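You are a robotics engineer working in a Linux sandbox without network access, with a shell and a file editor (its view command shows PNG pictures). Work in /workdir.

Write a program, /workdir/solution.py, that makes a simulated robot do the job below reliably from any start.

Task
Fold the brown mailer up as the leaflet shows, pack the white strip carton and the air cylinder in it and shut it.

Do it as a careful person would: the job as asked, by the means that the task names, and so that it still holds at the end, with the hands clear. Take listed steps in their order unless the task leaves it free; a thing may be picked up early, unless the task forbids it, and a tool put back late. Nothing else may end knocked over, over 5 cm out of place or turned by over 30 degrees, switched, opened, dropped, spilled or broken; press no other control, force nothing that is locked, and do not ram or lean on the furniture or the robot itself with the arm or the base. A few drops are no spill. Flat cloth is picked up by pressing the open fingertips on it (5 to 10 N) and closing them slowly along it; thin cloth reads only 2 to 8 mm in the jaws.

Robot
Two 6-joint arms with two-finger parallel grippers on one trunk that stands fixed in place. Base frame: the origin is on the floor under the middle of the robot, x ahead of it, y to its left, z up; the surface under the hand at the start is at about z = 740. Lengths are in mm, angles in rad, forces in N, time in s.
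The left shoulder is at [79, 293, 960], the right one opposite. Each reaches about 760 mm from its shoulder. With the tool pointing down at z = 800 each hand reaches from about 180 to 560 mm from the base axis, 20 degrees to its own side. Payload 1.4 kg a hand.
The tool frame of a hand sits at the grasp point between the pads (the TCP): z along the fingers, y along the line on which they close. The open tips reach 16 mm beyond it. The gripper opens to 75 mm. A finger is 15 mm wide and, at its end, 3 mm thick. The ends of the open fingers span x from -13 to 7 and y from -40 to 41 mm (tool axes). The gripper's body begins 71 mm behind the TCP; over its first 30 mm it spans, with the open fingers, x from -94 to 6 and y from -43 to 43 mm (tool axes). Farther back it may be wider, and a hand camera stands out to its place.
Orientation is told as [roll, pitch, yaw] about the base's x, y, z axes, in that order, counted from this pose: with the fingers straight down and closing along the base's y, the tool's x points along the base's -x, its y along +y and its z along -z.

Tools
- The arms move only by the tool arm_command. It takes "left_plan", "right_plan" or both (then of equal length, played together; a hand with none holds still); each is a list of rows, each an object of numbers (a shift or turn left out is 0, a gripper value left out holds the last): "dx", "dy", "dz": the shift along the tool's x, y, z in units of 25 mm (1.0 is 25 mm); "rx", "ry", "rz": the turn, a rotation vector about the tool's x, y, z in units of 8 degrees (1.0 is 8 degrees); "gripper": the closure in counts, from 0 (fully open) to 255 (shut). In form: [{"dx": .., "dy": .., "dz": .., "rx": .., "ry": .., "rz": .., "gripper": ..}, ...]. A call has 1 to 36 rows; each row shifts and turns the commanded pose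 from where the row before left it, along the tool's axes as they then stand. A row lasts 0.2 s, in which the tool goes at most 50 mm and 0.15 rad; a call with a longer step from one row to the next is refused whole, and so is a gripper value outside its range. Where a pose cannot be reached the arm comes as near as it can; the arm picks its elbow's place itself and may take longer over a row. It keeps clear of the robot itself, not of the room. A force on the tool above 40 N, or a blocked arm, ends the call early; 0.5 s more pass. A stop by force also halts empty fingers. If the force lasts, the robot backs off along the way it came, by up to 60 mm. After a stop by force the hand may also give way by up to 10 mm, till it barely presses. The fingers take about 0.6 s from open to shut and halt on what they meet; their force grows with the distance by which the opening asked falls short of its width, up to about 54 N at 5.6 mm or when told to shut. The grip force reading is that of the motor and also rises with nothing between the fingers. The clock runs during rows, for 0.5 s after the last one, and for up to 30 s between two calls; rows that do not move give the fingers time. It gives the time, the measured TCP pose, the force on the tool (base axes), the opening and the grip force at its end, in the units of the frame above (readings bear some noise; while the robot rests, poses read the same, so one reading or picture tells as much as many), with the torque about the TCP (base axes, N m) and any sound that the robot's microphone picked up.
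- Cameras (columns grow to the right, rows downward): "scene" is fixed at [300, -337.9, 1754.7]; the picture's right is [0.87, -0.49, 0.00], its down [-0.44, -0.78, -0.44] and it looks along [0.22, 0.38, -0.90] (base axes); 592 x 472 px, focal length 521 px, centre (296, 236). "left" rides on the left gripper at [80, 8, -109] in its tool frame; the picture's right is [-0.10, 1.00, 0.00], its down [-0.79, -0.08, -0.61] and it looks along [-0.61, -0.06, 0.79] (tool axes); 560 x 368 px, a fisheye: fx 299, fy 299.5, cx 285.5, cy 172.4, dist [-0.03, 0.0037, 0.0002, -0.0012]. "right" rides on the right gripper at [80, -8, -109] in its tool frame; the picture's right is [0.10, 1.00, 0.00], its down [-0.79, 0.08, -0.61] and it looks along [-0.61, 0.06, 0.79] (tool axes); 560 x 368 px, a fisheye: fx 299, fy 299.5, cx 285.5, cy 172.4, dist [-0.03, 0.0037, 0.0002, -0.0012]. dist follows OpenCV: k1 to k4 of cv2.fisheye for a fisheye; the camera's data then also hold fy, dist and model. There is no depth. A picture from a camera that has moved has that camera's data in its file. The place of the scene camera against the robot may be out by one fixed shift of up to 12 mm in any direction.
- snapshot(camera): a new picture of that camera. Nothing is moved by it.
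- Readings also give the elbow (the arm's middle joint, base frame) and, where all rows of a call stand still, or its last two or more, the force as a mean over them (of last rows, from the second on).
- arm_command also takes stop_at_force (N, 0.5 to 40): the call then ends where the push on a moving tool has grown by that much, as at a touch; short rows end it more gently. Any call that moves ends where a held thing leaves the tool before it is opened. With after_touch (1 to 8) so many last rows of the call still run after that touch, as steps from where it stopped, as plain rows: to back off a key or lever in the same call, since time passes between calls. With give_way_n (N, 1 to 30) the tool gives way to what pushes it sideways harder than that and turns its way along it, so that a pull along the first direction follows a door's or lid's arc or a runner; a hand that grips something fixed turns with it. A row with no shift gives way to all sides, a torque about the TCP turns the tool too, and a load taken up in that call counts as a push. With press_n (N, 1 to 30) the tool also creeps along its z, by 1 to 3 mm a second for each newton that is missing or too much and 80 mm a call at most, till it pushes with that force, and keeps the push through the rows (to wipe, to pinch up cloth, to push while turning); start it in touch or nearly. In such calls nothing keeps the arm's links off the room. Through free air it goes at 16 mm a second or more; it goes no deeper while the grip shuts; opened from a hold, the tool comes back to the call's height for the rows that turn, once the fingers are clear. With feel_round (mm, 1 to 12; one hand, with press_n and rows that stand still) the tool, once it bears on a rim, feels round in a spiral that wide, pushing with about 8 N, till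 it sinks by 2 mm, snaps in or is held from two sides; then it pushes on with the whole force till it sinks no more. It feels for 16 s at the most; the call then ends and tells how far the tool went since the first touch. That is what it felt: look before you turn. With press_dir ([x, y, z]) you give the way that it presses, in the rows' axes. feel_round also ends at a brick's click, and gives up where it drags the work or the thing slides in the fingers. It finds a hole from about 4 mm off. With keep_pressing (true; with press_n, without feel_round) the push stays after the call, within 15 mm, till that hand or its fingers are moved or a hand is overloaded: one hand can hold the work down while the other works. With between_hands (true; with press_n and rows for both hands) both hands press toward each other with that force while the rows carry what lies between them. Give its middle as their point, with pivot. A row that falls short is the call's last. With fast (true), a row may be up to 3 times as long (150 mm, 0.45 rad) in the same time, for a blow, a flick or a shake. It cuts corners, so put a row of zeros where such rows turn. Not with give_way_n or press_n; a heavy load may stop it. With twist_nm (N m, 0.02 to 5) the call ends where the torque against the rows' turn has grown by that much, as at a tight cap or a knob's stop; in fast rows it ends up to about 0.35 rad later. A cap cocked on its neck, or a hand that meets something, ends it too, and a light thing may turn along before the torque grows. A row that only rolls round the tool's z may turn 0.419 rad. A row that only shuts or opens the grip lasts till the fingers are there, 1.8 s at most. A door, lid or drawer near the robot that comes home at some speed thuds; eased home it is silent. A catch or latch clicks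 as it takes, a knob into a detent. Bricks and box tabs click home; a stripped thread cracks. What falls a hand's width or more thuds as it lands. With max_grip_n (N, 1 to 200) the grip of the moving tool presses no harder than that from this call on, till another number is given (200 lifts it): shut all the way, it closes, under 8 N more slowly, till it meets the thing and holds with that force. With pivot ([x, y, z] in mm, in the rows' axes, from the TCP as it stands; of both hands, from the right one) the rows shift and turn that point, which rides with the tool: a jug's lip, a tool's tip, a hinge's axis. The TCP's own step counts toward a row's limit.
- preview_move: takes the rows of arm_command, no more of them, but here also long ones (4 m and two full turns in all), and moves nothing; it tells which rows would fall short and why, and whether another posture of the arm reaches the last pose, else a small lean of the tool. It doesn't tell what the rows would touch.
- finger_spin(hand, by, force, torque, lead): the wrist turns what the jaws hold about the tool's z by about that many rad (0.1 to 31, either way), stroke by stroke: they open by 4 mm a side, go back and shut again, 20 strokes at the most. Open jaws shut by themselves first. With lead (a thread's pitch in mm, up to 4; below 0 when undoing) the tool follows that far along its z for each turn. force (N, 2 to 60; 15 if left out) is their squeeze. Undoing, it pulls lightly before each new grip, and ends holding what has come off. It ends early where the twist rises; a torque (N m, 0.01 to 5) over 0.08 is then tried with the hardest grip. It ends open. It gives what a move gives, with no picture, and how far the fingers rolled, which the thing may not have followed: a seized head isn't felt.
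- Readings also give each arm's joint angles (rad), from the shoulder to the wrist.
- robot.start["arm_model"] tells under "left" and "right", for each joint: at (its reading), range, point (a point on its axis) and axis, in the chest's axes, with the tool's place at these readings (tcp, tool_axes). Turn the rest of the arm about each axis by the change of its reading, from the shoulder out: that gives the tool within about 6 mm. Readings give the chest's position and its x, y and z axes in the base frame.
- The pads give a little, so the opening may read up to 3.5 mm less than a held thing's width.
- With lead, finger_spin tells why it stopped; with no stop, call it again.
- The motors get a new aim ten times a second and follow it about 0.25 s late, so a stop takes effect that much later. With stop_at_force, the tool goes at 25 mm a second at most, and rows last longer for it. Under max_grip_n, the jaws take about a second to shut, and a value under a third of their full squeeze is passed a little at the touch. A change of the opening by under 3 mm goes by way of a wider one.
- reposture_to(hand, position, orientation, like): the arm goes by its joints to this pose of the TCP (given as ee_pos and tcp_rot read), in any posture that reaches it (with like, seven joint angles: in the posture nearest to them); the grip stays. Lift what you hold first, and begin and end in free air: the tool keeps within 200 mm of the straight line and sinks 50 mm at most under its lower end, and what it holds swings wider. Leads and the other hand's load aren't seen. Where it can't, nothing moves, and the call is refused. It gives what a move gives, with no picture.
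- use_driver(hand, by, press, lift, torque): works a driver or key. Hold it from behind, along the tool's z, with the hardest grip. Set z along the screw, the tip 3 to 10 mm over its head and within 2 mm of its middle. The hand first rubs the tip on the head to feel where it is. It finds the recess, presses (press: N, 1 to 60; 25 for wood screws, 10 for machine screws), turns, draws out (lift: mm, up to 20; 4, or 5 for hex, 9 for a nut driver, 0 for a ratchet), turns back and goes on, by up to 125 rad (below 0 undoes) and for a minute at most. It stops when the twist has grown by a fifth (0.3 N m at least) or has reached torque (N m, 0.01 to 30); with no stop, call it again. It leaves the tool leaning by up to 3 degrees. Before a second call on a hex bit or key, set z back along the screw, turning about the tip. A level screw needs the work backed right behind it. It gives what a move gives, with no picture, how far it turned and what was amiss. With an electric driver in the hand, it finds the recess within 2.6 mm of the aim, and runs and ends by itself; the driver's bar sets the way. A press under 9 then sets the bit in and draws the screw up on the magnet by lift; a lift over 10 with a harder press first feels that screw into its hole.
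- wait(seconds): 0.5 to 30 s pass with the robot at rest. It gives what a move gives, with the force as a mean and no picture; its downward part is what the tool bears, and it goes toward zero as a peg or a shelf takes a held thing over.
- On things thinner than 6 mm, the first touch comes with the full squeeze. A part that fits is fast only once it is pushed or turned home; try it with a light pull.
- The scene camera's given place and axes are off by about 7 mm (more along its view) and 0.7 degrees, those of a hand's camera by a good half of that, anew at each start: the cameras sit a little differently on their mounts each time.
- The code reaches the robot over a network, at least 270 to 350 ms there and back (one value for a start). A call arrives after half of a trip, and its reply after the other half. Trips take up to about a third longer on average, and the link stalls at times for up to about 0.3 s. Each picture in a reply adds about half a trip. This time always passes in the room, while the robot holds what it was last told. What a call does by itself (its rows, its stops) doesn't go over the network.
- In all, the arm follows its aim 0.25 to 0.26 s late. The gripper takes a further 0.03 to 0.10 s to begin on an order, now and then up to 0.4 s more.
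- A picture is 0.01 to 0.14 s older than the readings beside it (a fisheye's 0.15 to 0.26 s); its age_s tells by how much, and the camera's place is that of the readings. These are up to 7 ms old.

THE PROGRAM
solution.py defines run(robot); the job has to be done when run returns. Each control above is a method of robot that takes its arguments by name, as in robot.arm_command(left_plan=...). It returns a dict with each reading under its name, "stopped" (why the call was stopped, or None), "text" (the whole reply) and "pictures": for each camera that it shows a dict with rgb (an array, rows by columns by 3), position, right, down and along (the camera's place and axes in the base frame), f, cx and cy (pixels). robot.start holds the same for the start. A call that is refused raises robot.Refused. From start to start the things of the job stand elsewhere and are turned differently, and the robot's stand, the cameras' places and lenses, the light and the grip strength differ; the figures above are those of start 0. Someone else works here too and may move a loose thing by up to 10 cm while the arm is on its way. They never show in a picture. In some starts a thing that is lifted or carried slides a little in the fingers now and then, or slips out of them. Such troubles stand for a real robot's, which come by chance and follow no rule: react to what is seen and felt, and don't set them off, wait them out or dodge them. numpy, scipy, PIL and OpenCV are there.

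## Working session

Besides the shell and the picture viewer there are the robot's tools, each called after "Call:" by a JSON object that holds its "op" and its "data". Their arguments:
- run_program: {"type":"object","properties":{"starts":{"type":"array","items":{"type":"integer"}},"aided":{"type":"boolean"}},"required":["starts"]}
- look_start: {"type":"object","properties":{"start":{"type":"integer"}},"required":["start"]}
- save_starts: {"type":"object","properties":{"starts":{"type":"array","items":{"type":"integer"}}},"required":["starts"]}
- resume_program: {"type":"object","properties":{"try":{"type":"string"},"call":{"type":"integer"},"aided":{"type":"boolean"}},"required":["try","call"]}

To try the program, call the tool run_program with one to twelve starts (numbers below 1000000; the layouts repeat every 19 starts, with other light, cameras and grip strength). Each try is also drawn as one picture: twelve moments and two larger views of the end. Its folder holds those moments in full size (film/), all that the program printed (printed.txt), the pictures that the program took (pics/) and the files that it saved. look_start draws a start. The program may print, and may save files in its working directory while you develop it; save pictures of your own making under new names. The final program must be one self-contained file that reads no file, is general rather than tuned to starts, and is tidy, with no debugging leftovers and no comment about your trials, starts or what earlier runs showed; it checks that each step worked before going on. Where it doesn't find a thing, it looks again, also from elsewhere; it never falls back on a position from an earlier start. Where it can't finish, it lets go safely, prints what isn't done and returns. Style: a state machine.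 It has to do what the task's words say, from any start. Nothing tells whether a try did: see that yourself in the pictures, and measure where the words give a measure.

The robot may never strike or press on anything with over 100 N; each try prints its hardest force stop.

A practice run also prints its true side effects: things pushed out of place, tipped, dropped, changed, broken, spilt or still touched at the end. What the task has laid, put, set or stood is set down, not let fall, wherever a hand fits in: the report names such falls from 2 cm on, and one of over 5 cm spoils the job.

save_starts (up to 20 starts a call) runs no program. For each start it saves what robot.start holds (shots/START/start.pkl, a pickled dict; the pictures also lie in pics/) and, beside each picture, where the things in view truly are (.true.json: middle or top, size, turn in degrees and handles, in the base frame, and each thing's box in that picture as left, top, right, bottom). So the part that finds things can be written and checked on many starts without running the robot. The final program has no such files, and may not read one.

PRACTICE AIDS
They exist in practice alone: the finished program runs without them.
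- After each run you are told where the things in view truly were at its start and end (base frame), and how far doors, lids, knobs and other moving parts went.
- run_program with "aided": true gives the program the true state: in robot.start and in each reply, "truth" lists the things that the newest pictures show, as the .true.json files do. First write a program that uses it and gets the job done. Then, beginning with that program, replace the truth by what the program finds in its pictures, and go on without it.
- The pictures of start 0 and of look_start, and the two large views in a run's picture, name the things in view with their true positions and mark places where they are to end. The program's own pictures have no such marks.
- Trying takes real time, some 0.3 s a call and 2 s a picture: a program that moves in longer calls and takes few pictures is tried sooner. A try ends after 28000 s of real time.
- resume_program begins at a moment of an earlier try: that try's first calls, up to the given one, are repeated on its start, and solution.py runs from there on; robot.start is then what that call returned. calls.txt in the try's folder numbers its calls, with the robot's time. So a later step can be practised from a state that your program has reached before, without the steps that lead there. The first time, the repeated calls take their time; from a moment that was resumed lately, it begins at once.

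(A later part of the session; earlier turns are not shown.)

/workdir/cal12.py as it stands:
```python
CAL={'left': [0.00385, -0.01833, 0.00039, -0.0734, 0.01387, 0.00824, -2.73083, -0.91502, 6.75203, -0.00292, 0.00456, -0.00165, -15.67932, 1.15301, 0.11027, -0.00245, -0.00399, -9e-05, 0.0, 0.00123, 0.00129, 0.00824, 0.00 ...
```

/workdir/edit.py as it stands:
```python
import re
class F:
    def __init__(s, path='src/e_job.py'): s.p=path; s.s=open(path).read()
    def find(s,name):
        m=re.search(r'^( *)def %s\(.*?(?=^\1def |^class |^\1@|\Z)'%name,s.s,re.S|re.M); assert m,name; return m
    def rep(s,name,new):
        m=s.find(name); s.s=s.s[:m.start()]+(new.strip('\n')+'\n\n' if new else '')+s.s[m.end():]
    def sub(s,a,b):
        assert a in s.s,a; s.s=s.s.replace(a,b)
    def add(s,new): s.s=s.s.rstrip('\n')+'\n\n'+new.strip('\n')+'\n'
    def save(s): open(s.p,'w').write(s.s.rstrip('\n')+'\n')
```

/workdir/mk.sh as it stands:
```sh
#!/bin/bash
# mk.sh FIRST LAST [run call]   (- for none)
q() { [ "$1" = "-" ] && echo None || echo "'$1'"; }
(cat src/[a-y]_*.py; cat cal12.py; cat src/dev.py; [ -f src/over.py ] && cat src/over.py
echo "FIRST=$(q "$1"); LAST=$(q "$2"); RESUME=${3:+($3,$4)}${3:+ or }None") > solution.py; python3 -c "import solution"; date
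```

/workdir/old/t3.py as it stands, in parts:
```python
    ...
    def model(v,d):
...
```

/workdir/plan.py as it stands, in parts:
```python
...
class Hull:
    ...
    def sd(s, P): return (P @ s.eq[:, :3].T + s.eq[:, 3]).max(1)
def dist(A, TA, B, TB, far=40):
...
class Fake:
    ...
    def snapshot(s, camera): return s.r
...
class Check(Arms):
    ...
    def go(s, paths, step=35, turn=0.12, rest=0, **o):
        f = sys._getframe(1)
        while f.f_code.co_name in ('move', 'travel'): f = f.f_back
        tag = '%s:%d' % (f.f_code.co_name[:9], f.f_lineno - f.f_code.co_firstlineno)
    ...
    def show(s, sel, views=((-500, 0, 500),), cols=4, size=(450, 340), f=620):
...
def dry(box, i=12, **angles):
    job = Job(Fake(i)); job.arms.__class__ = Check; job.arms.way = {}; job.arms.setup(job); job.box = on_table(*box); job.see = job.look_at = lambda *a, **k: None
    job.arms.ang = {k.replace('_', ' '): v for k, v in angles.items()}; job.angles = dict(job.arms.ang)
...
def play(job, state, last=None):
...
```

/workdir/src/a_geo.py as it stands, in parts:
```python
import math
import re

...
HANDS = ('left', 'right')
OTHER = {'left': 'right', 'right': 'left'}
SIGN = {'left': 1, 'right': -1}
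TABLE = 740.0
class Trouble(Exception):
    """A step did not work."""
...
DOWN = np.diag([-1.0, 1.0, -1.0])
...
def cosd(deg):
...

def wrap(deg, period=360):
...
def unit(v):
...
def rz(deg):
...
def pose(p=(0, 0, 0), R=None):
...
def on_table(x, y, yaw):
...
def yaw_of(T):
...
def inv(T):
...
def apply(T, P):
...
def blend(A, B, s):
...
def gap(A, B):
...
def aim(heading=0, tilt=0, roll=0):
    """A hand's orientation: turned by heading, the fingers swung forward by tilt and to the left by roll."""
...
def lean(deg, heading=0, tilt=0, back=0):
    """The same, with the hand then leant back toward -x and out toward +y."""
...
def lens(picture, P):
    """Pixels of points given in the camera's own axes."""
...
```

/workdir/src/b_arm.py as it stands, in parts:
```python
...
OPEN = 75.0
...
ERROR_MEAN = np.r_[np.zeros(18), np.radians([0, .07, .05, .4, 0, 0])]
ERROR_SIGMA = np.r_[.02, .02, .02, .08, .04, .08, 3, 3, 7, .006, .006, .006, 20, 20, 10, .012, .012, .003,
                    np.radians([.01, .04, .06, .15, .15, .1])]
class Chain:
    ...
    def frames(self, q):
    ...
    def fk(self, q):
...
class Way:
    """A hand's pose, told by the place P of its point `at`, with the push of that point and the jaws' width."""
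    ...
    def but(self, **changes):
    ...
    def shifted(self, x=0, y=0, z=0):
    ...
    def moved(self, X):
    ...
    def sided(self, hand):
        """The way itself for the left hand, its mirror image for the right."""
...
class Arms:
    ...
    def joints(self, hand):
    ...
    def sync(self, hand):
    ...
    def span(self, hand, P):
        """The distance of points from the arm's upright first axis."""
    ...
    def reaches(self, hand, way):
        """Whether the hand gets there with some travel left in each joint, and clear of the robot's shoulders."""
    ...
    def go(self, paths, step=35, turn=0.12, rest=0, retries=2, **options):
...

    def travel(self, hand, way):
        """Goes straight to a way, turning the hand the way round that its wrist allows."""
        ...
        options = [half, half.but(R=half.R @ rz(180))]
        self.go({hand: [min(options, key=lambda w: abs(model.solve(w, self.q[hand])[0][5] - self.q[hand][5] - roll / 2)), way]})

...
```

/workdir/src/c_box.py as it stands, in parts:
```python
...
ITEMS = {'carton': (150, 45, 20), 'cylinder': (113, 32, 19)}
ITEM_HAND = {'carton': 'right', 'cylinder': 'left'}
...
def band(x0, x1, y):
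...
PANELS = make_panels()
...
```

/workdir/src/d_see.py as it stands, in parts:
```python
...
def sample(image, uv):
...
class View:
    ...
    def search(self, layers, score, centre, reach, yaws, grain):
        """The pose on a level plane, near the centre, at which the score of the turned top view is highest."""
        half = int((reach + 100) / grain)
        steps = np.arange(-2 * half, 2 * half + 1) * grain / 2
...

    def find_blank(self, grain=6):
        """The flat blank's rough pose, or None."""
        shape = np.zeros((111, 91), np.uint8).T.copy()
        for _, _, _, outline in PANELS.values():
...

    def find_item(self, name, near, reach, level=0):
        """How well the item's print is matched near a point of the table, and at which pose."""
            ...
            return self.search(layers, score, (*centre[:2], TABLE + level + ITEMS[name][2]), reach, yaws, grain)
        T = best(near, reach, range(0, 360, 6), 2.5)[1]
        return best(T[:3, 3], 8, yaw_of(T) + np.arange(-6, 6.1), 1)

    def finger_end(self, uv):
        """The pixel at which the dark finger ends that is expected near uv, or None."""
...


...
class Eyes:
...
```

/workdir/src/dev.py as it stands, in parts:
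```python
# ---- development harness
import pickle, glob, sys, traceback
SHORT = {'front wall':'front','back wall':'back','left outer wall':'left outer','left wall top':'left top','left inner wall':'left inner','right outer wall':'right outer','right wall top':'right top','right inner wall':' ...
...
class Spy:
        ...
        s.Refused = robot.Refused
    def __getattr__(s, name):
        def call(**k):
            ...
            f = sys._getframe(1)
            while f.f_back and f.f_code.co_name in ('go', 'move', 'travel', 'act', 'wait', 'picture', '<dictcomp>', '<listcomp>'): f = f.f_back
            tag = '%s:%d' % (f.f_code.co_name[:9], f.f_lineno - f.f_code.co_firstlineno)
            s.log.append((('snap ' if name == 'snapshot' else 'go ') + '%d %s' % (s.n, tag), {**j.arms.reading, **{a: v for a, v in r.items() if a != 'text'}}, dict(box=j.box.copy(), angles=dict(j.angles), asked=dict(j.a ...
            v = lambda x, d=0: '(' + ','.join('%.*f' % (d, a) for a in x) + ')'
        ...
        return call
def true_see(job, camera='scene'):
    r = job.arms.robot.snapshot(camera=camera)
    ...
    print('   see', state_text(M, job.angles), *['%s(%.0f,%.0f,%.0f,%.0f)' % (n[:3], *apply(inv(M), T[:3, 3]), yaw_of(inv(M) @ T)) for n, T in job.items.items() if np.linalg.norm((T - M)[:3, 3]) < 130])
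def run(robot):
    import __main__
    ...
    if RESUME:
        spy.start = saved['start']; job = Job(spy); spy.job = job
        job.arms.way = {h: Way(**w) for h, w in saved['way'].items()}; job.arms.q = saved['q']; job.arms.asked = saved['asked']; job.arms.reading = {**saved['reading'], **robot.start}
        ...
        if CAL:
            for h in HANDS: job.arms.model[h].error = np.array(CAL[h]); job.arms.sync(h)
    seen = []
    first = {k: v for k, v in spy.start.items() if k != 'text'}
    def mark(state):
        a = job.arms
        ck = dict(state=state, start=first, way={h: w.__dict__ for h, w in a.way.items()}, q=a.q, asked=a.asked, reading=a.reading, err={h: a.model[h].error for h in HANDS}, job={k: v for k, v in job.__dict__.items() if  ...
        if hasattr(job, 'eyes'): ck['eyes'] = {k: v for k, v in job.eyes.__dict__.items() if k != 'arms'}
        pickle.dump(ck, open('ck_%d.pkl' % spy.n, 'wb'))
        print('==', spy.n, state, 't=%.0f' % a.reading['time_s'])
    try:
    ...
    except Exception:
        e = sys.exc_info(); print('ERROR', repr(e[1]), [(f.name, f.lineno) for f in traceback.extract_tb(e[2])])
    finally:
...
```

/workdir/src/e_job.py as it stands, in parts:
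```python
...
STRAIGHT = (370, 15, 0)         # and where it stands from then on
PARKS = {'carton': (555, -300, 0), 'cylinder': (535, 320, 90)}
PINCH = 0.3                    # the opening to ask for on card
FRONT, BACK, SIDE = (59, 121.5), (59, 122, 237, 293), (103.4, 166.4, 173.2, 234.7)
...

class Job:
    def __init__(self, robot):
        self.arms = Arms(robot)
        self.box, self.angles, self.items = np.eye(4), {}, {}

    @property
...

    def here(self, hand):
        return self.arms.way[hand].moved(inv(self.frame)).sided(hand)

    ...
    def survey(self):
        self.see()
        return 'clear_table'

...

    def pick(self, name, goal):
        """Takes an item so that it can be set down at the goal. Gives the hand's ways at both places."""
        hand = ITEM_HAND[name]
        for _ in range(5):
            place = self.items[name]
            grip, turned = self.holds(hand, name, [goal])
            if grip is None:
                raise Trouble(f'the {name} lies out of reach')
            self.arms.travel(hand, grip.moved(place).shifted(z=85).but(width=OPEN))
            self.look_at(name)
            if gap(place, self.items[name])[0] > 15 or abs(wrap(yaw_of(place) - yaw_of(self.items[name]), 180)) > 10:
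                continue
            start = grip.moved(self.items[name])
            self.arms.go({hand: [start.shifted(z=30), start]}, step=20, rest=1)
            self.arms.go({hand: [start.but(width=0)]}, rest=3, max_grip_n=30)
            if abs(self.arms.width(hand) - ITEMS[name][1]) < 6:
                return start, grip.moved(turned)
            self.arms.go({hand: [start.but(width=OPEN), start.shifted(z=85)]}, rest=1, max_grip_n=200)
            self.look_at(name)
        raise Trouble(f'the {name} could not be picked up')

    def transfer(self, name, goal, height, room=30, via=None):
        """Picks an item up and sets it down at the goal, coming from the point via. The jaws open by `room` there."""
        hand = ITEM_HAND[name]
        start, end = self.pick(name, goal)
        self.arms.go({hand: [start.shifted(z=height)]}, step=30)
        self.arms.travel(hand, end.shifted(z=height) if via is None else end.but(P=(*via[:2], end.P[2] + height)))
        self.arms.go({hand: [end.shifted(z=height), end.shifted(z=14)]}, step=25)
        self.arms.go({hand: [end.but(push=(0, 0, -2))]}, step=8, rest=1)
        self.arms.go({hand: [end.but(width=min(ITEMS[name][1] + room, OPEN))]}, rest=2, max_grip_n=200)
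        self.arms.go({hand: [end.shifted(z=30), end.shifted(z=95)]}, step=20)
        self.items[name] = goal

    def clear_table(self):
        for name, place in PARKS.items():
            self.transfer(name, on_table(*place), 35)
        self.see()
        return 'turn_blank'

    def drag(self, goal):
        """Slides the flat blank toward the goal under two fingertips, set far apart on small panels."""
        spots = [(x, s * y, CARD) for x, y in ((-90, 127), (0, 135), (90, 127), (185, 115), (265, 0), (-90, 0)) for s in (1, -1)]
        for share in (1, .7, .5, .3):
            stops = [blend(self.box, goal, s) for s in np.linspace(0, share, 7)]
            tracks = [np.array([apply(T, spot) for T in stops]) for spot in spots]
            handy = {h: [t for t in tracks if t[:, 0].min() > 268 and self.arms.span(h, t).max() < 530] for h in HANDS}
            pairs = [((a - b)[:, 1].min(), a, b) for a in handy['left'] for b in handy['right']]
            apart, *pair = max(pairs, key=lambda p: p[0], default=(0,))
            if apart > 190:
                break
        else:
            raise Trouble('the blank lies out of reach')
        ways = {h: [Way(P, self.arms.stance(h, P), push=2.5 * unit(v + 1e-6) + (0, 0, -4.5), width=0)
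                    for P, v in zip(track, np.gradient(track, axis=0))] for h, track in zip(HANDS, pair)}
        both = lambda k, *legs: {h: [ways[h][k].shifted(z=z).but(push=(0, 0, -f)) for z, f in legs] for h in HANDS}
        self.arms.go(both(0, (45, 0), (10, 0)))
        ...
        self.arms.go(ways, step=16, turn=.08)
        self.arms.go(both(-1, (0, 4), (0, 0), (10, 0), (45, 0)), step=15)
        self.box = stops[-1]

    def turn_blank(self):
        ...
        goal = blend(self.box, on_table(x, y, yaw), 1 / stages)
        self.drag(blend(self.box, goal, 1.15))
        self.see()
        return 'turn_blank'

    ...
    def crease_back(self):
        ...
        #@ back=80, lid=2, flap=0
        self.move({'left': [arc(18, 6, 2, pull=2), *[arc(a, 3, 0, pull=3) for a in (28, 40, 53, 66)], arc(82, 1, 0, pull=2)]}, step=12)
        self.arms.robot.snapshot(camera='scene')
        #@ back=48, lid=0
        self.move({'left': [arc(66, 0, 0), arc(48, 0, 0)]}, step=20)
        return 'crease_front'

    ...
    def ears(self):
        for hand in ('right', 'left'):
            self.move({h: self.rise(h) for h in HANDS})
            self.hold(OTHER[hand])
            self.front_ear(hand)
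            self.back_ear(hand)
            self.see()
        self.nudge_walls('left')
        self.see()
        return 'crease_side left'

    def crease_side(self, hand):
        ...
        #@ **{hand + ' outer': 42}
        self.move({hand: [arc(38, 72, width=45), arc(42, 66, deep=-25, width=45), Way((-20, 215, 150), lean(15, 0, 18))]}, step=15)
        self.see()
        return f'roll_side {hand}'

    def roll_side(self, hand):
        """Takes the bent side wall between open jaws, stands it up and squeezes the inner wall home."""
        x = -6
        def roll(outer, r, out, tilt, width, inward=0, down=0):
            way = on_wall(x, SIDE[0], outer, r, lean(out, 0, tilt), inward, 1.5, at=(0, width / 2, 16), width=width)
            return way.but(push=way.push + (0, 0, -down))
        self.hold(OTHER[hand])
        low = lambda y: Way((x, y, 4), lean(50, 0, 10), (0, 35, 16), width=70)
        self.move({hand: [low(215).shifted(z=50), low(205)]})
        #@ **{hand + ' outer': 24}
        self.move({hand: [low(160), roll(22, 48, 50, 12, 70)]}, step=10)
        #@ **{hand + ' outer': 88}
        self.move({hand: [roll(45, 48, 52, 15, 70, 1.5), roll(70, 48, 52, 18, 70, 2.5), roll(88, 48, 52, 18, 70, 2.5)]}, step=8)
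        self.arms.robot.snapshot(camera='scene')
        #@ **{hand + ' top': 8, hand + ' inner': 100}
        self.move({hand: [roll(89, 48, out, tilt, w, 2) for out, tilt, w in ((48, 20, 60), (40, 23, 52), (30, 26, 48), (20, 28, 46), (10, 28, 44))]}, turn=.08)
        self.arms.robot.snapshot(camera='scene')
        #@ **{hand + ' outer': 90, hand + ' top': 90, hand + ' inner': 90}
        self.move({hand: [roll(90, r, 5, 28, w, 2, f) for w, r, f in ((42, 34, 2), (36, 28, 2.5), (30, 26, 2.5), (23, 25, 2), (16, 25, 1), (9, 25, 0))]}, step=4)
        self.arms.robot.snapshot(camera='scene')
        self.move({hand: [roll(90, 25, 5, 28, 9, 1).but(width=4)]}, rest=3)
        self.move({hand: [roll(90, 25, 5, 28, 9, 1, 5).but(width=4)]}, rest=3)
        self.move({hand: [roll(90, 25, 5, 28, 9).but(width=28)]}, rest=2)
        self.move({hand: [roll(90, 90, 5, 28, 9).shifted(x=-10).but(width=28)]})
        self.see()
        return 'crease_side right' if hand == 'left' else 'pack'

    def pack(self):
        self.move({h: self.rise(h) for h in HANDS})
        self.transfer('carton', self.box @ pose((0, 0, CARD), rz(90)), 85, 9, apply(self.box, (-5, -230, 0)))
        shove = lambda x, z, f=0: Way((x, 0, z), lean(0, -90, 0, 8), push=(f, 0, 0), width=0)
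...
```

View /workdir/pics/m.png

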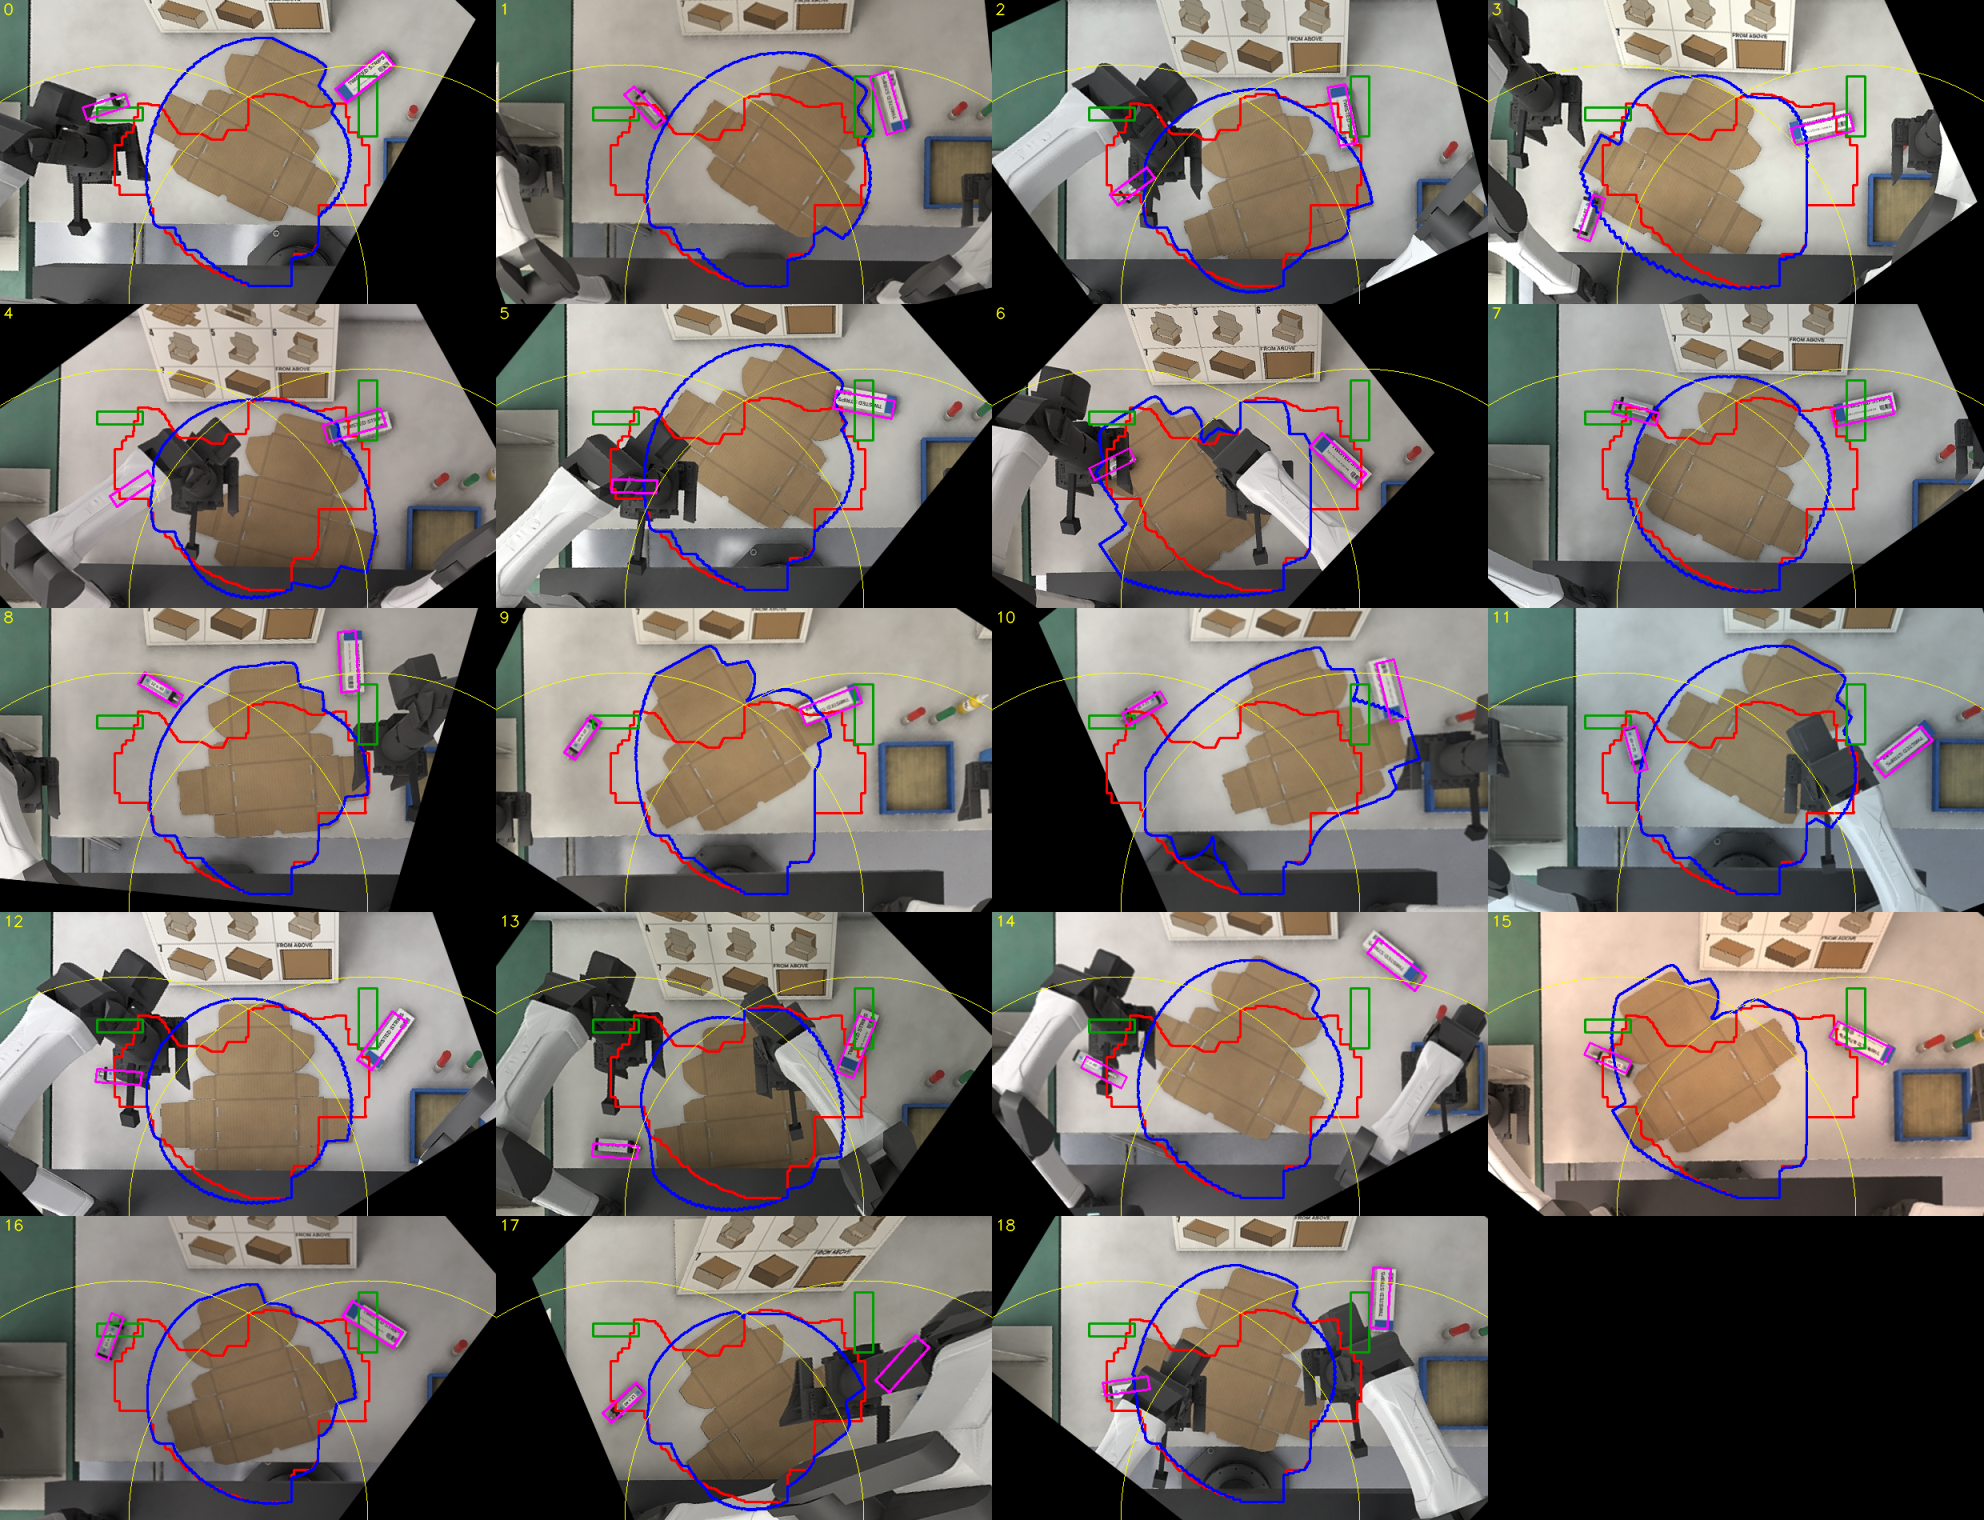

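```bash
cd /workdir; df -h . | tail -1; python3 - <<'E'
from edit import F
f=F('src/a_geo.py'); f.sub("import math\n","import itertools\nimport math\n"); f.save()
f=F('src/d_see.py')
f.sub("shape = np.zeros((111, 91), np.uint8).T.copy()","shape = np.zeros((91, 111), np.uint8)")
f.sub("""        T = best(near, reach, range(0, 360, 6), 2.5)[1]
        return best(T[:3, 3], 8, yaw_of(T) + np.arange(-6, 6.1), 1)""","""        T = best(near, reach, range(0, 360, 10), 3)[1]
        return best(T[:3, 3], 8, yaw_of(T) + np.arange(-7.5, 7.6, 1.5), 1.25)""")
f.sub("half = int((reach + 100) / grain)","half = int((reach + 80) / grain)")
f.sub("def finger_end(self, uv):","""def bare(self, P):
        \"\"\"Whether the picture shows bare table at points of it.\"\"\"
        light = cv2.GaussianBlur(self.rgb.mean(-1), (0, 0), 1)
        rough = cv2.morphologyEx(light, cv2.MORPH_GRADIENT, np.ones((3, 3)))
        plain = self.free & (light > .6) & (rough < .07) & (cv2.blur(np.ptp(self.rgb, axis=-1), (3, 3)) < .1)
        return sample(plain.astype(np.float32), self.pixels(P)) > .5

    def finger_end(self, uv):""")
f.save()

f=F()
f.sub("""PARKS = {'carton': (555, -300, 0), 'cylinder': (535, 320, 90)}
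""","""WORK_AREA = [(100, -130), (300, -315), (465, -315), (570, -265), (590, 0), (570, 285), (470, 345), (325, 345), (100, 130)]
PARKS = {'carton': (555, -300), 'cylinder': (535, 340)}
ASIDE = Way((270, 410, 1045), DOWN, width=OPEN)
MATCH = .62                    # how well an item's print has to be matched
""")
f.sub("""        self.box, self.angles, self.items = np.eye(4), {}, {}
""","""        self.eyes = Eyes(self.arms)
        self.box, self.angles, self.items = np.eye(4), {}, {}
""")
f.rep('see','''
    def see(self, shift=10, turn=3, **doubts):
        """Fits the mailer's pose and angles to a new picture. A doubt tells how far an angle may be from its known value."""
        names, box, known = list(PANELS)[1:], self.box, self.angles
        sigma = np.array([doubts.get(n.replace(' ', '_'), 7 if n in known else 1.5) for n in names])
        mean = np.array([known.get(n, 0) for n in names])
        state = lambda u: (box @ pose((shift * u[0], shift * u[1], 0), rz(turn * u[2])), dict(zip(names, mean + sigma * u[3:])))
        u, covariance, share = settle([self.eyes.look('scene')], state, 3 + len(names))
        self.box, angles = state(u)
        self.angles = {n: angles[n] for n in known}
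        #% self.arms.robot.compare(self, angles, dict(zip(['x', 'y', 'yaw'] + names, np.sqrt(np.diag(covariance)) * np.r_[shift, shift, turn, sigma])), share)
''')
f.rep('survey','''
    def stand_aside(self, *hands):
        """Takes hands straight up and then out of the scene camera's view of the table."""
        up = lambda way: way.but(P=(*way.P[:2], min(way.P[2] + 110, ASIDE.P[2])), push=(0, 0, 0))
        self.arms.go({h: [up(self.arms.way[h])] for h in hands})
        for h in hands:
            self.arms.travel(h, ASIDE.sided(h))

    def viewpoint(self, hand, R, taken):
        """A way, far from those taken, from which the hand's camera sees much of the flat blank."""
        def worth(way):
            P = apply(inv(way.T @ self.arms.model[hand].lens) @ self.box, OUTLINE_POINT)
            pixels = np.abs(lens(self.arms.robot.start['pictures'][hand], P) - (280, 160))
            seen = (pixels < (250, 140)).all(1) & (np.linalg.norm(P, axis=1) < 450)
            return seen.sum() + .2 * min([np.linalg.norm(way.P - other.P) for other in taken] + [150])
        ways = [Way(P, R).sided(hand) for P in itertools.product(range(280, 461, 45), range(-100, 261, 45), (815, 880))]
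        return next(way for way in sorted(ways, key=worth, reverse=True) if self.arms.reaches(hand, way))

    def survey(self):
        """Finds the blank and, by views of it, the errors of the arms and the cameras."""
        self.stand_aside(*HANDS)
        scene = self.eyes.look('scene')
        box = scene.find_blank()
        if box is None:
            raise Trouble('the blank was not found')
        self.box, shots = box, []
        for h in HANDS:
            ways = []
            for stance in ((0, -90, 30), (0, -55, 0), (50, -10, 0), (55, 0, 25), (15, 0, 25), (10, 55, 0), (0, 0, 0)):
                ways.append(self.viewpoint(h, lean(*stance), ways))
                self.arms.travel(h, ways[-1], rest=2)
                view = self.eyes.look(h)
                shots.append((h, self.arms.joints(h), view))
            self.arms.travel(h, ASIDE.sided(h))
        box = self.eyes.calibrate(box, scene, shots)
        if box is None:
            raise Trouble('the views of the blank do not agree')
        self.box = box
        #% self.arms.robot.gauge(self)
        return 'clear_table'

    def find(self, name):
        """Looks for an item all over the table, with the arms out of the way. Gives the view."""
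        self.stand_aside(*[h for h in HANDS if gap(self.arms.way[h].T, ASIDE.sided(h).T)[0] > 30])
        view = self.eyes.look('scene')
        value, place = view.find_item(name, (450, 200 * SIGN[ITEM_HAND[name]]), 400)
        #% self.arms.robot.compare_item(name, value, place)
        if value < MATCH:
            raise Trouble(f'the {name} was not found')
        self.items[name] = place
        return view
''')
f.rep('holds','''
    def holds(self, name, goal):
        """The best grip on an item (in its own frame) with which it can be set at the goal, and its pose there."""
        hand = ITEM_HAND[name]
        options = [(abs(shift) + abs(tilt), heading, shift, tilt) for heading in (0, 180)
                   for shift in (0, -20, 20, -40, 40) for tilt in (0, 15, -15, 30, -30, 42) if abs(shift) < ITEMS[name][0] / 3]
        for _, heading, shift, tilt in sorted(options):
            grip = Way((shift, 0, 7), aim(heading, tilt))
            fits = lambda *ways: all(self.arms.reaches(hand, way) for way in ways)
            if fits(grip.moved(self.items[name]), over(grip).moved(self.items[name])):
                for T in (goal, goal @ pose(R=rz(180))):
                    if fits(grip.moved(T), grip.moved(T).shifted(z=85)):
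                        return grip, T
        return None, None
''')
f.sub("class Job:",'''def over(grip):
    """The way above a grip from which the hand's camera sees the whole item."""
    return grip.but(P=(45 * np.sign(grip.R[0, 0]) + 85 * -grip.R[0, 2], 0, 100), width=OPEN)


def footprint(name, margin=0):
    return [(x, y, 0) for x, y in band(-ITEMS[name][0] / 2 - margin, ITEMS[name][0] / 2 + margin, ITEMS[name][1] / 2 + margin)]


class Floor:
    """A map of the table, in cells of 4 mm."""

    POINTS = np.dstack([*np.meshgrid(np.arange(0, 800, 4.), np.arange(-600, 600, 4.)), np.full((300, 200), TABLE)])

    @staticmethod
    def cells(*polygons):
        mask = np.zeros((300, 200), np.uint8)
        for P in polygons:
            cv2.fillPoly(mask, [((np.array(P)[:, :2] + (0, 600)) / 4).round().astype(np.int32)], 1)
        return mask > 0


class Job:''')
f.rep('look_at','''
    def look_at(self, name, near, reach, level=0):
        """An item's pose as its hand's camera sees it near a point, or None."""
        value, place = self.eyes.look(ITEM_HAND[name]).find_item(name, near, reach, level)
        #% self.arms.robot.compare_item(name, value, place)
        return place if value > MATCH else None
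''')
f.rep('pick','''
    def pick(self, name, goal):
        """Takes an item so that it can be set down at the goal. Gives the hand's ways at both places."""
        hand = ITEM_HAND[name]
        for _ in range(6):
            place = self.items[name]
            grip, turned = self.holds(name, goal)
            if grip is None:
                self.fetch(name)
                continue
            self.arms.travel(hand, over(grip).moved(place), rest=1)
            seen = self.look_at(name, place[:3, 3], 110)
            if seen is None:
                self.find(name)
                continue
            self.items[name] = seen @ pose(R=rz(180 * (abs(yaw_of(inv(place) @ seen)) > 90)))
            if gap(place, self.items[name])[0] > 15 or gap(place, self.items[name])[1] > .17:
                continue
            start = grip.moved(self.items[name])
            self.arms.go({hand: [start.shifted(z=45), start]}, step=22, rest=1)
            self.arms.go({hand: [start.but(width=0)]}, rest=3, max_grip_n=30)
            if abs(self.arms.width(hand) - ITEMS[name][1]) < 6:
                return start, grip.moved(turned)
            self.arms.go({hand: [start.but(width=OPEN)]}, rest=2, max_grip_n=200)
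            self.arms.go({hand: [start.shifted(z=85)]})
        raise Trouble(f'the {name} could not be picked up')

    def fetch(self, name):
        """Draws an item that can't be gripped where it lies toward its parking place, under a fingertip."""
        hand, (length, _, height) = ITEM_HAND[name], ITEMS[name]
        ends = apply(self.items[name], [(s * (length / 2 - 22), 0, height) for s in (1, -1)])
        P = min(ends, key=lambda end: self.arms.span(hand, end))
        step = unit(np.r_[np.subtract(PARKS[name], (70, 0)) - P[:2], 0])
        at = lambda far, z, push: Way(P + far * step + (0, 0, z), self.arms.stance(hand, P + far * step), push=push, width=0)
        self.arms.travel(hand, at(0, 70, (0, 0, 0)))
        self.arms.go({hand: [at(0, 12, (0, 0, 0))]}, rest=1)
        self.arms.go({hand: [at(0, 0, (0, 0, -3.5)), at(110, 0, 1.5 * step + (0, 0, -3.5))]}, step=10)
        self.arms.go({hand: [at(110, 0, (0, 0, 0)), at(110, 70, (0, 0, 0))]}, step=15)
        self.find(name)
''')
f.rep('clear_table','''
    def clear_table(self):
        """Moves the items out of the room that the work needs, to bare parts of the table."""
        stops = [blend(self.box, on_table(*SIDEWAYS), s) for s in np.linspace(0, 1, 25)]
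        panels = [np.c_[outline, np.zeros(len(outline))] for _, _, _, outline in PANELS.values()]
        needed = Floor.cells(WORK_AREA) | ndimage.binary_dilation(Floor.cells(*[apply(T, P) for T in stops for P in panels]), iterations=5)
        for name in ITEMS:
            view = self.find(name)
            if not (needed & Floor.cells(apply(self.items[name], footprint(name)))).any():
                continue
            bare = view.bare(Floor.POINTS) | Floor.cells(apply(self.items[name], footprint(name, 22)))
            spots = [on_table(*np.add(PARKS[name], (x, y)), yaw) for x in range(-300, 91, 15) for y in range(-120, 121, 15) for yaw in (0, 90, 45, -45)]
            for spot in sorted(spots, key=lambda T: math.dist(T[:2, 3], PARKS[name])):
                if not (needed & Floor.cells(apply(spot, footprint(name, 6)))).any() and bare[Floor.cells(apply(spot, footprint(name, 22)))].mean() > .99:
                    if self.holds(name, spot)[0]:
                        break
            else:
                raise Trouble(f'there is no room for the {name}')
            #% print('park', name, spot[:2, 3], yaw_of(spot))
            self.transfer(name, spot, 35)
        return 'turn_blank'
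''')
f.sub("""        self.drag(blend(self.box, goal, 1.15))
        self.see()""","""        self.drag(blend(self.box, goal, 1.15))
        self.see(20, 8)""")
f.sub("self.arms.go(both(-1, (0, 4), (0, 0), (10, 0), (45, 0)), step=15)","self.arms.go(both(-1, (0, 4), (0, 0), (10, 0), (45, 0)), step=15)\n        self.arms.go({h: [Way((330, 270, TABLE + 130), aim(), width=0).sided(h)] for h in HANDS})")
f.sub("""step=12)
        self.see()
        return 'back_wall'""","""step=12)
        self.angles.update(back=45, lid=3, flap=0, front=12)
        self.see(15, 4, back=12)
        return 'back_wall'""")
f.sub("""            self.back_ear(hand)
            self.see()
        self.nudge_walls('left')
""","""            self.back_ear(hand)
            self.angles.update({f'{hand} front ear': 86, f'{hand} back ear': 80, 'back': 66, 'front': 72})
            self.see()
        self.nudge_walls('left')
        self.angles.update(back=81, front=81)
""")
f.sub("""Way((-20, 215, 150), lean(15, 0, 18))]}, step=15)
""","""Way((-20, 215, 150), lean(15, 0, 18))]}, step=15)
        self.angles.update({f'{hand} outer': 21, f'{hand} top': 1, f'{hand} inner': 60})
""")
f.sub("    def here(self, hand):",'''    def firmly(self, hand, ways, **how):
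        """Takes a hand through ways one by one, and makes up for how far it is held back."""
        more = np.zeros(3)
        for way in ways:
            self.move({hand: [way.shifted(*more)]}, **how)
            lag = self.arms.lag(hand) @ self.frame[:3, :3] * (1, SIGN[hand], 1)
            more = np.clip(more + .7 * (lag - more), -20, 20)

    def here(self, hand):''')
f.rep('roll_side','''
    def roll_side(self, hand):
        """Leads the inner wall over with the tip of one jaw. The other jaw comes to back the outer wall, and they squeeze both home."""
        x, r = -6, 36
        def lead(outer, bend, out, tilt, push=0, off=2, width=None):
            angles = {'left outer': outer, 'left top': bend * bend / 400, 'left inner': bend - bend * bend / 400}
            way = on_panel('left inner', (x, SIDE[2] + r), angles, lean(out, 0, tilt), push, off)
            width = width or (SIDE[0] + 2 - way.P[1]) / cosd(out)
            return way.but(at=(0, -width / 2, 16), width=width)
        self.hold(OTHER[hand])
        outer = self.angles[f'{hand} outer']
        first = lead(outer, 60, 58, 12, 0, 22, 50)
        self.move({hand: [first.shifted(y=25, z=70), first]})
        #@ **{hand + ' outer': 86, hand + ' top': 10, hand + ' inner': 85}
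        self.move({hand: [lead(outer, 60, 58, 12, 0, 2, 50), lead(45, 70, 54, 14, 1.5, 2, 52), lead(70, 82, 46, 18, 2.2, 2, 54), lead(86, 95, 36, 22, 2.6, 2, 52)]}, step=9)
        self.arms.robot.snapshot(camera='scene')
        #@ **{hand + ' outer': 90, hand + ' top': 75, hand + ' inner': 100}
        self.firmly(hand, [lead(90, bend, out, tilt).but(push=(0, -1.5, -down)) for bend, out, tilt, down in
                           ((100, 33, 23, 2.5), (112, 28, 25, 3), (124, 23, 27, 3), (136, 18, 28, 2.5), (148, 13, 28, 2), (160, 9, 28, 1), (172, 5, 28, 0))], step=4)
        self.arms.robot.snapshot(camera='scene')
        home = lead(90, 178, 4, 28)
        self.move({hand: [home.but(width=3)]}, rest=3)
        self.arms.robot.snapshot(camera='scene')
        self.move({hand: [home.but(width=3, push=(0, 0, -5))]}, rest=3)
        self.move({hand: [home.but(width=28)]}, rest=2)
        self.move({hand: [home.shifted(-12, 0, 65).but(width=28)] + self.rise(hand)[2:]})
        self.angles.update({f'{hand} outer': 90, f'{hand} top': 90, f'{hand} inner': 90, 'back': 88, 'front': 88})
        self.see()
        return 'crease_side right' if hand == 'left' else 'pack'
''')
f.sub("""        self.move({h: self.rise(h) for h in HANDS})
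        self.transfer('carton',""","""        self.move({h: self.rise(h) for h in HANDS})
        self.transfer('carton',""")
f.save()
f=F('src/b_arm.py')
f.sub("def travel(self, hand, way):","def travel(self, hand, way, rest=0):")
f.sub("- roll / 2)), way]})","- roll / 2)), way]}, rest=rest)")
f.save()

s=open('src/dev.py').read()
a=s.index('def true_see'); b=s.index('def run(robot)')
s=s[:a]+s[b:]
s=s.replace("    def __getattr__(s, name):",'''    G = None
    def truth(s): return s.log[-1][1]
    def gauge(s, job):
        M = true_state(s.start)[0]
        for l in s.log:
            if l[0].startswith('snap') and 'scene' in l[1]['pictures']: M = true_state(l[1])[0]; break
        if M is None: return
        s.G = job.box @ inv(M); print('gauge', (job.box - M)[:2, 3].round(1), 'yaw %.1f' % yaw_of(s.G))
        for h in HANDS: print(h, ((job.arms.model[h].error - ERROR_MEAN) / ERROR_SIGMA).round(1).tolist())
    def compare(s, job, angles, sd, share):
        M, A, _ = true_state(s.truth()); o = ['   see %.2f' % share, state_text(job.box, {})]
        if M is not None and s.G is not None:
            D = inv(s.G @ M) @ job.box; o.append('err(%.1f,%.1f,%.1f)' % (*D[:2, 3], yaw_of(D)))
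        o.append('sd(%.1f,%.1f,%.1f)' % (sd['x'], sd['y'], sd['yaw']))
        print(*o, *['%s=%.0f~%.0f/%s' % (ABBR.get(n, n), a, sd[n], '%.0f' % A[n] if n in A else '?') for n, a in angles.items() if abs(a) > 3 or abs(A.get(n, 0)) > 3])
    def compare_item(s, name, value, place):
        o = ['   item', name, '%.2f' % value, '(%.0f,%.0f,%.0f)' % (*place[:2, 3], yaw_of(place))]
        for t in s.truth().get('truth', []):
            if t['name'] == {'carton': 'white strip carton', 'cylinder': 'air cylinder'}[name] and s.G is not None:
                D = inv(s.G @ on_table(*t['centre'][:2], t['yaw'])) @ place; o.append('err(%.1f,%.1f,%.1f)' % (*D[:2, 3], wrap(yaw_of(D), 180)))
        print(*o)
    def __getattr__(s, name):''')
s=s.replace("import pickle, glob, sys, traceback","""import pickle, glob, sys, traceback, builtins, time
def print(*a, loud=False):
    with open('trace.txt', 'a') as f: builtins.print(*a, file=f)
    if loud: builtins.print(*a)""")
s=s.replace("""        if CAL:
            for h in HANDS: job.arms.model[h].error = np.array(CAL[h]); job.arms.sync(h)
""","")
s=s.replace("'go', 'move', 'travel', 'act', 'wait', 'picture',","'go', 'move', 'travel', 'look', 'wait', 'firmly',")
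s=s.replace("for f in traceback.extract_tb(e[2])])","for f in traceback.extract_tb(e[2])], loud=True)")
s=s.replace("print('==', spy.n, state, 't=%.0f' % a.reading['time_s'])","print('==', spy.n, state, 't=%.0f' % a.reading['time_s'], time.strftime('%H:%M:%S'))")
s=s.replace("ck = dict(state=state,","ck = dict(G=spy.G, state=state,").replace("spy.start = saved['start'];","spy.start = saved['start']; spy.G = saved['G'];").replace("if k not in ('arms', 'eyes')})","if k not in ('arms', 'eyes')})")
s=s.replace("dict(box=j.box.copy(),","dict(G=s.G, scene=j.eyes.scene, box=j.box.copy(),")
open('src/dev.py','w').write(s)
s=open('mk.sh').read().replace("cat src/[a-y]_*.py; cat cal12.py;","cat src/[a-y]_*.py | sed 's/#% //';"); open('mk.sh','w').write(s)
s=open('plan.py').read().replace("while f.f_code.co_name in ('move', 'travel')","while f.f_code.co_name in ('move', 'travel', 'firmly')").replace("job.see = job.look_at = lambda *a, **k: None","job.see = lambda *a, **k: None; job.look_at = lambda name, *a, **k: job.items[name]"); open('plan.py','w').write(s)
E
cat > p1.py <<'E'
from plan import *
j=dry((370,15,0),back=81,front=81,left_front_ear=87,left_back_ear=81,right_front_ear=87,right_back_ear=81,left_outer=22,left_inner=60)
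j.arms.quiet=True; j.move({h: j.rise(h) for h in HANDS}); j.arms.quiet=False
j.firmly=lambda h,w,**k: j.move({h:w},**k)
play(j,'roll_side left','crease_side right')
j.arms.show([3,4,5,8],views=((-420,0,120),(-250,150,450)))
class V:
    def __init__(s,B): s.B=B
    def find_blank(s): return s.B
for i in (0,3,4,6,10,11,13):
    t=truth(i)['brown mailer']; j=dry((*t['centre'][:2],t['yaw']+90),i); print(i)
    j.eyes.look=lambda c: V(j.box); j.eyes.calibrate=lambda b,*a: b
    j.survey(); print([tuple(j.arms.model[h].chain.fk(f[1][h])[:3,3].round().astype(int).tolist()) for h,fr in (('left',j.arms.frames[3:10]),('right',j.arms.frames[11:18])) for f in fr], j.arms.robot.r['time_s'])
E
python3 p1.py
```

```text
/dev/vda        252G  2.8G   79G   4% /
== roll_side left 4
 5  19.4 <lambda>:0   l-box=3(finger+/left outer)
 6  21.1 roll_side:20 l-box=-4(finger-/left inner)
 7  23.0 roll_side:22 l-box=-4(finger-/left inner)
0
 0   1.7 stand_asi:3  MISS left (1, 10) MISS right (1, 8) l-q4=0.03 r-q4=0.03
 1   4.2 stand_asi:5  MISS left (1, 9) l-q4=0.03
 2   5.5 stand_asi:5  MISS right (1, 8) r-q4=0.03
 3   9.6 survey:12    MISS left (0, 4) l-q4=0.03
 7  20.8 survey:12    l-bar=22(cam/bar)
 8  24.1 survey:12    l-q4=0.20
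 9  27.4 survey:12    l-q4=0.20
10  31.1 survey:15    MISS left (1, 8) l-q4=0.03
11  35.2 survey:12    MISS right (0, 4) r-q4=0.03
15  46.4 survey:12    r-bar=22(cam/bar)
16  49.7 survey:12    r-q4=0.20
17  53.0 survey:12    r-q4=0.18
18  57.1 survey:15    MISS right (1, 8) r-q4=0.03
[(460, 88, 829), (370, 80, 831), (325, 92, 825), (318, -43, 888), (318, -6, 829), (415, -97, 896), (370, -10, 831), (460, -178, 829), (415, -125, 831), (325, -47, 825), (363, -47, 823), (318, 6, 829), (415, 97, 896), (370, 55, 831)] 57.099999999999994
3
 0   1.7 stand_asi:3  MISS left (1, 10) MISS right (1, 8) l-q4=0.03 r-q4=0.03
 1   3.4 stand_asi:5  MISS left (1, 9) l-q4=0.03
 2   4.7 stand_asi:5  MISS right (1, 8) r-q4=0.03
 3   8.8 survey:12    MISS left (0, 4) l-q4=0.03
 6  17.5 survey:12    l-bar=14(cam/bar) l-jump=0.31
 7  20.0 survey:12    l-bar=17(cam/bar)
10  29.5 survey:15    MISS left (1, 8) l-q4=0.03
11  33.6 survey:12    MISS right (0, 4) r-q4=0.03
14  42.3 survey:12    r-bar=16(cam/bar)
15  44.8 survey:12    r-bar=15(cam/bar)
16  48.1 survey:12    r-bar=24(cam/bar) r-q6=0.16
17  51.4 survey:12    r-q6=0.16
18  55.5 survey:15    MISS right (1, 8) r-q4=0.03
[(370, 268, 829), (280, 215, 831), (280, 272, 825), (318, 137, 823), (318, 174, 829), (370, -7, 896), (280, 170, 831), (370, 2, 829), (325, 10, 831), (280, 88, 890), (318, 88, 823), (318, 51, 829), (280, 97, 831), (280, 55, 831)] 55.49999999999999
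4
 0   1.7 stand_asi:3  MISS left (1, 9) MISS right (1, 10) l-q4=0.03 r-q4=0.03
 1   5.0 stand_asi:5  MISS left (1, 9) l-q4=0.03
 2   7.1 stand_asi:5  MISS right (1, 9) r-q4=0.03
 3  11.2 survey:12    MISS left (0, 4) l-q4=0.03
 6  19.9 survey:12    l-bar=15(cam/bar)
 7  22.4 survey:12    l-bar=14(cam/bar)
 8  25.7 survey:12    l-q6=0.16
 9  29.0 survey:12    l-q6=0.16
10  33.1 survey:15    MISS left (1, 8) l-q4=0.03
11  37.2 survey:12    MISS right (0, 4) r-q4=0.03
14  45.9 survey:12    r-bar=14(cam/bar)
15  48.4 survey:12    r-bar=14(cam/bar)
18  57.9 survey:15    MISS right (1, 9) r-q4=0.03
[(280, 43, 829), (280, -10, 831), (280, 2, 825), (318, -88, 823), (318, -6, 829), (280, -97, 896), (280, -55, 831), (325, -223, 829), (280, -215, 831), (280, -182, 825), (318, -92, 823), (318, -129, 829), (280, 52, 896), (280, -125, 896)] 57.89999999999999
6
 0   1.7 stand_asi:3  MISS left (1, 8) MISS right (1, 9) l-q4=0.03 r-q4=0.03
 1   3.8 stand_asi:5  MISS left (1, 9) l-q4=0.03
 2   7.1 stand_asi:5  MISS right (1, 9) r-q4=0.03
 3  11.2 survey:12    MISS left (0, 4) l-q4=0.03
 6  19.9 survey:12    l-bar=14(cam/bar)
 7  22.4 survey:12    l-bar=17(cam/bar)
10  32.3 survey:15    MISS left (1, 8) l-q4=0.03
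11  36.8 survey:12    MISS right (1, 4) r-q4=0.03
14  45.5 survey:12    r-bar=15(cam/bar)
15  48.0 survey:12    r-bar=14(cam/bar)
16  51.3 survey:12    r-q6=0.16
17  54.6 survey:12    r-q6=0.16
18  58.7 survey:15    MISS right (1, 8) r-q4=0.03
[(370, 268, 829), (280, 260, 831), (280, 227, 890), (318, 227, 823), (318, 174, 829), (325, 38, 896), (280, 125, 831), (415, 47, 829), (280, 55, 831), (280, 88, 825), (318, 88, 823), (318, 96, 829), (280, 97, 896), (280, 100, 831)] 58.699999999999996
10
 0   1.7 stand_asi:3  MISS left (1, 8) MISS right (1, 9) l-q4=0.03 r-q4=0.03
 1   3.0 stand_asi:5  MISS left (1, 8) l-q4=0.03
 2   4.7 stand_asi:5  MISS right (1, 9) r-q4=0.03
 3   9.2 survey:12    MISS left (1, 4) l-q4=0.03
 4  12.1 survey:12    l-q4=0.18
 5  15.4 survey:12    l-q4=0.18
 6  17.9 survey:12    l-bar=15(cam/bar)
 7  20.4 survey:12    l-bar=20(cam/bar)
10  31.5 survey:15    MISS left (1, 8) l-q4=0.03
11  35.6 survey:12    MISS right (0, 4) r-q4=0.03
14  44.3 survey:12    r-bar=14(cam/bar)
15  46.8 survey:12    r-bar=14(cam/bar)
18  56.3 survey:15    MISS right (1, 8) r-q4=0.03
[(460, -47, 829), (370, -55, 831), (415, -88, 825), (318, -88, 823), (363, -96, 829), (370, -97, 896), (325, -100, 831), (460, -268, 829), (325, -260, 831), (370, -272, 825), (318, -227, 823), (318, -174, 829), (415, -83, 896), (370, -170, 831)] 56.29999999999999
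11
 0   1.5 stand_asi:3  MISS right (1, 8) MISS left (1, 11) l-q4=0.03 r-q4=0.03
 1   3.2 stand_asi:5  MISS left (1, 10) l-q4=0.03
 2   5.7 stand_asi:5  MISS right (1, 9) r-q4=0.03
 3   9.8 survey:12    MISS left (0, 3) l-q4=0.03
 7  21.0 survey:12    l-bar=23(cam/bar)
 8  24.3 survey:12    l-q4=0.20
 9  27.6 survey:12    l-q4=0.18
10  31.7 survey:15    MISS left (1, 8) l-q4=0.03
11  35.8 survey:12    MISS right (0, 4) r-q4=0.03
14  44.5 survey:12    r-bar=14(cam/bar)
15  47.0 survey:12    r-bar=21(cam/bar)
18  56.9 survey:15    MISS right (1, 8) r-q4=0.03
[(460, 43, 829), (370, -10, 831), (325, 47, 825), (318, -88, 888), (318, -51, 829), (415, -97, 896), (370, -55, 831), (460, -223, 829), (370, -170, 831), (415, -182, 825), (318, -92, 823), (363, -84, 829), (415, 7, 896), (370, -125, 831)] 56.89999999999999
13
 0   1.7 stand_asi:3  MISS left (1, 10) MISS right (1, 9) l-q4=0.03 r-q4=0.03
 1   4.2 stand_asi:5  MISS left (1, 9) l-q4=0.03
 2   7.1 stand_asi:5  MISS right (1, 9) r-q4=0.03
 3  11.2 survey:12    MISS left (0, 4) l-q4=0.03
 6  19.9 survey:12    l-bar=14(cam/bar)
 7  22.4 survey:12    l-bar=16(cam/bar)
 8  25.7 survey:12    l-q6=0.16
 9  29.0 survey:12    l-q6=0.16
10  32.3 survey:15    MISS left (1, 9) l-q4=0.03
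11  36.4 survey:12    MISS right (0, 4) r-q4=0.03
14  45.1 survey:12    r-bar=15(cam/bar)
15  47.6 survey:12    r-bar=14(cam/bar)
16  50.9 survey:12    r-q6=0.16
17  54.2 survey:12    r-q6=0.16
18  57.9 survey:15    MISS right (1, 8) r-q4=0.03
[(325, 133, 829), (280, 125, 831), (280, 92, 825), (318, 2, 823), (318, 39, 829), (280, -97, 896), (280, 35, 896), (325, -88, 829), (280, -125, 831), (280, -92, 825), (318, 43, 823), (318, -129, 829), (280, 97, 896), (280, 10, 896)] 57.89999999999999
```

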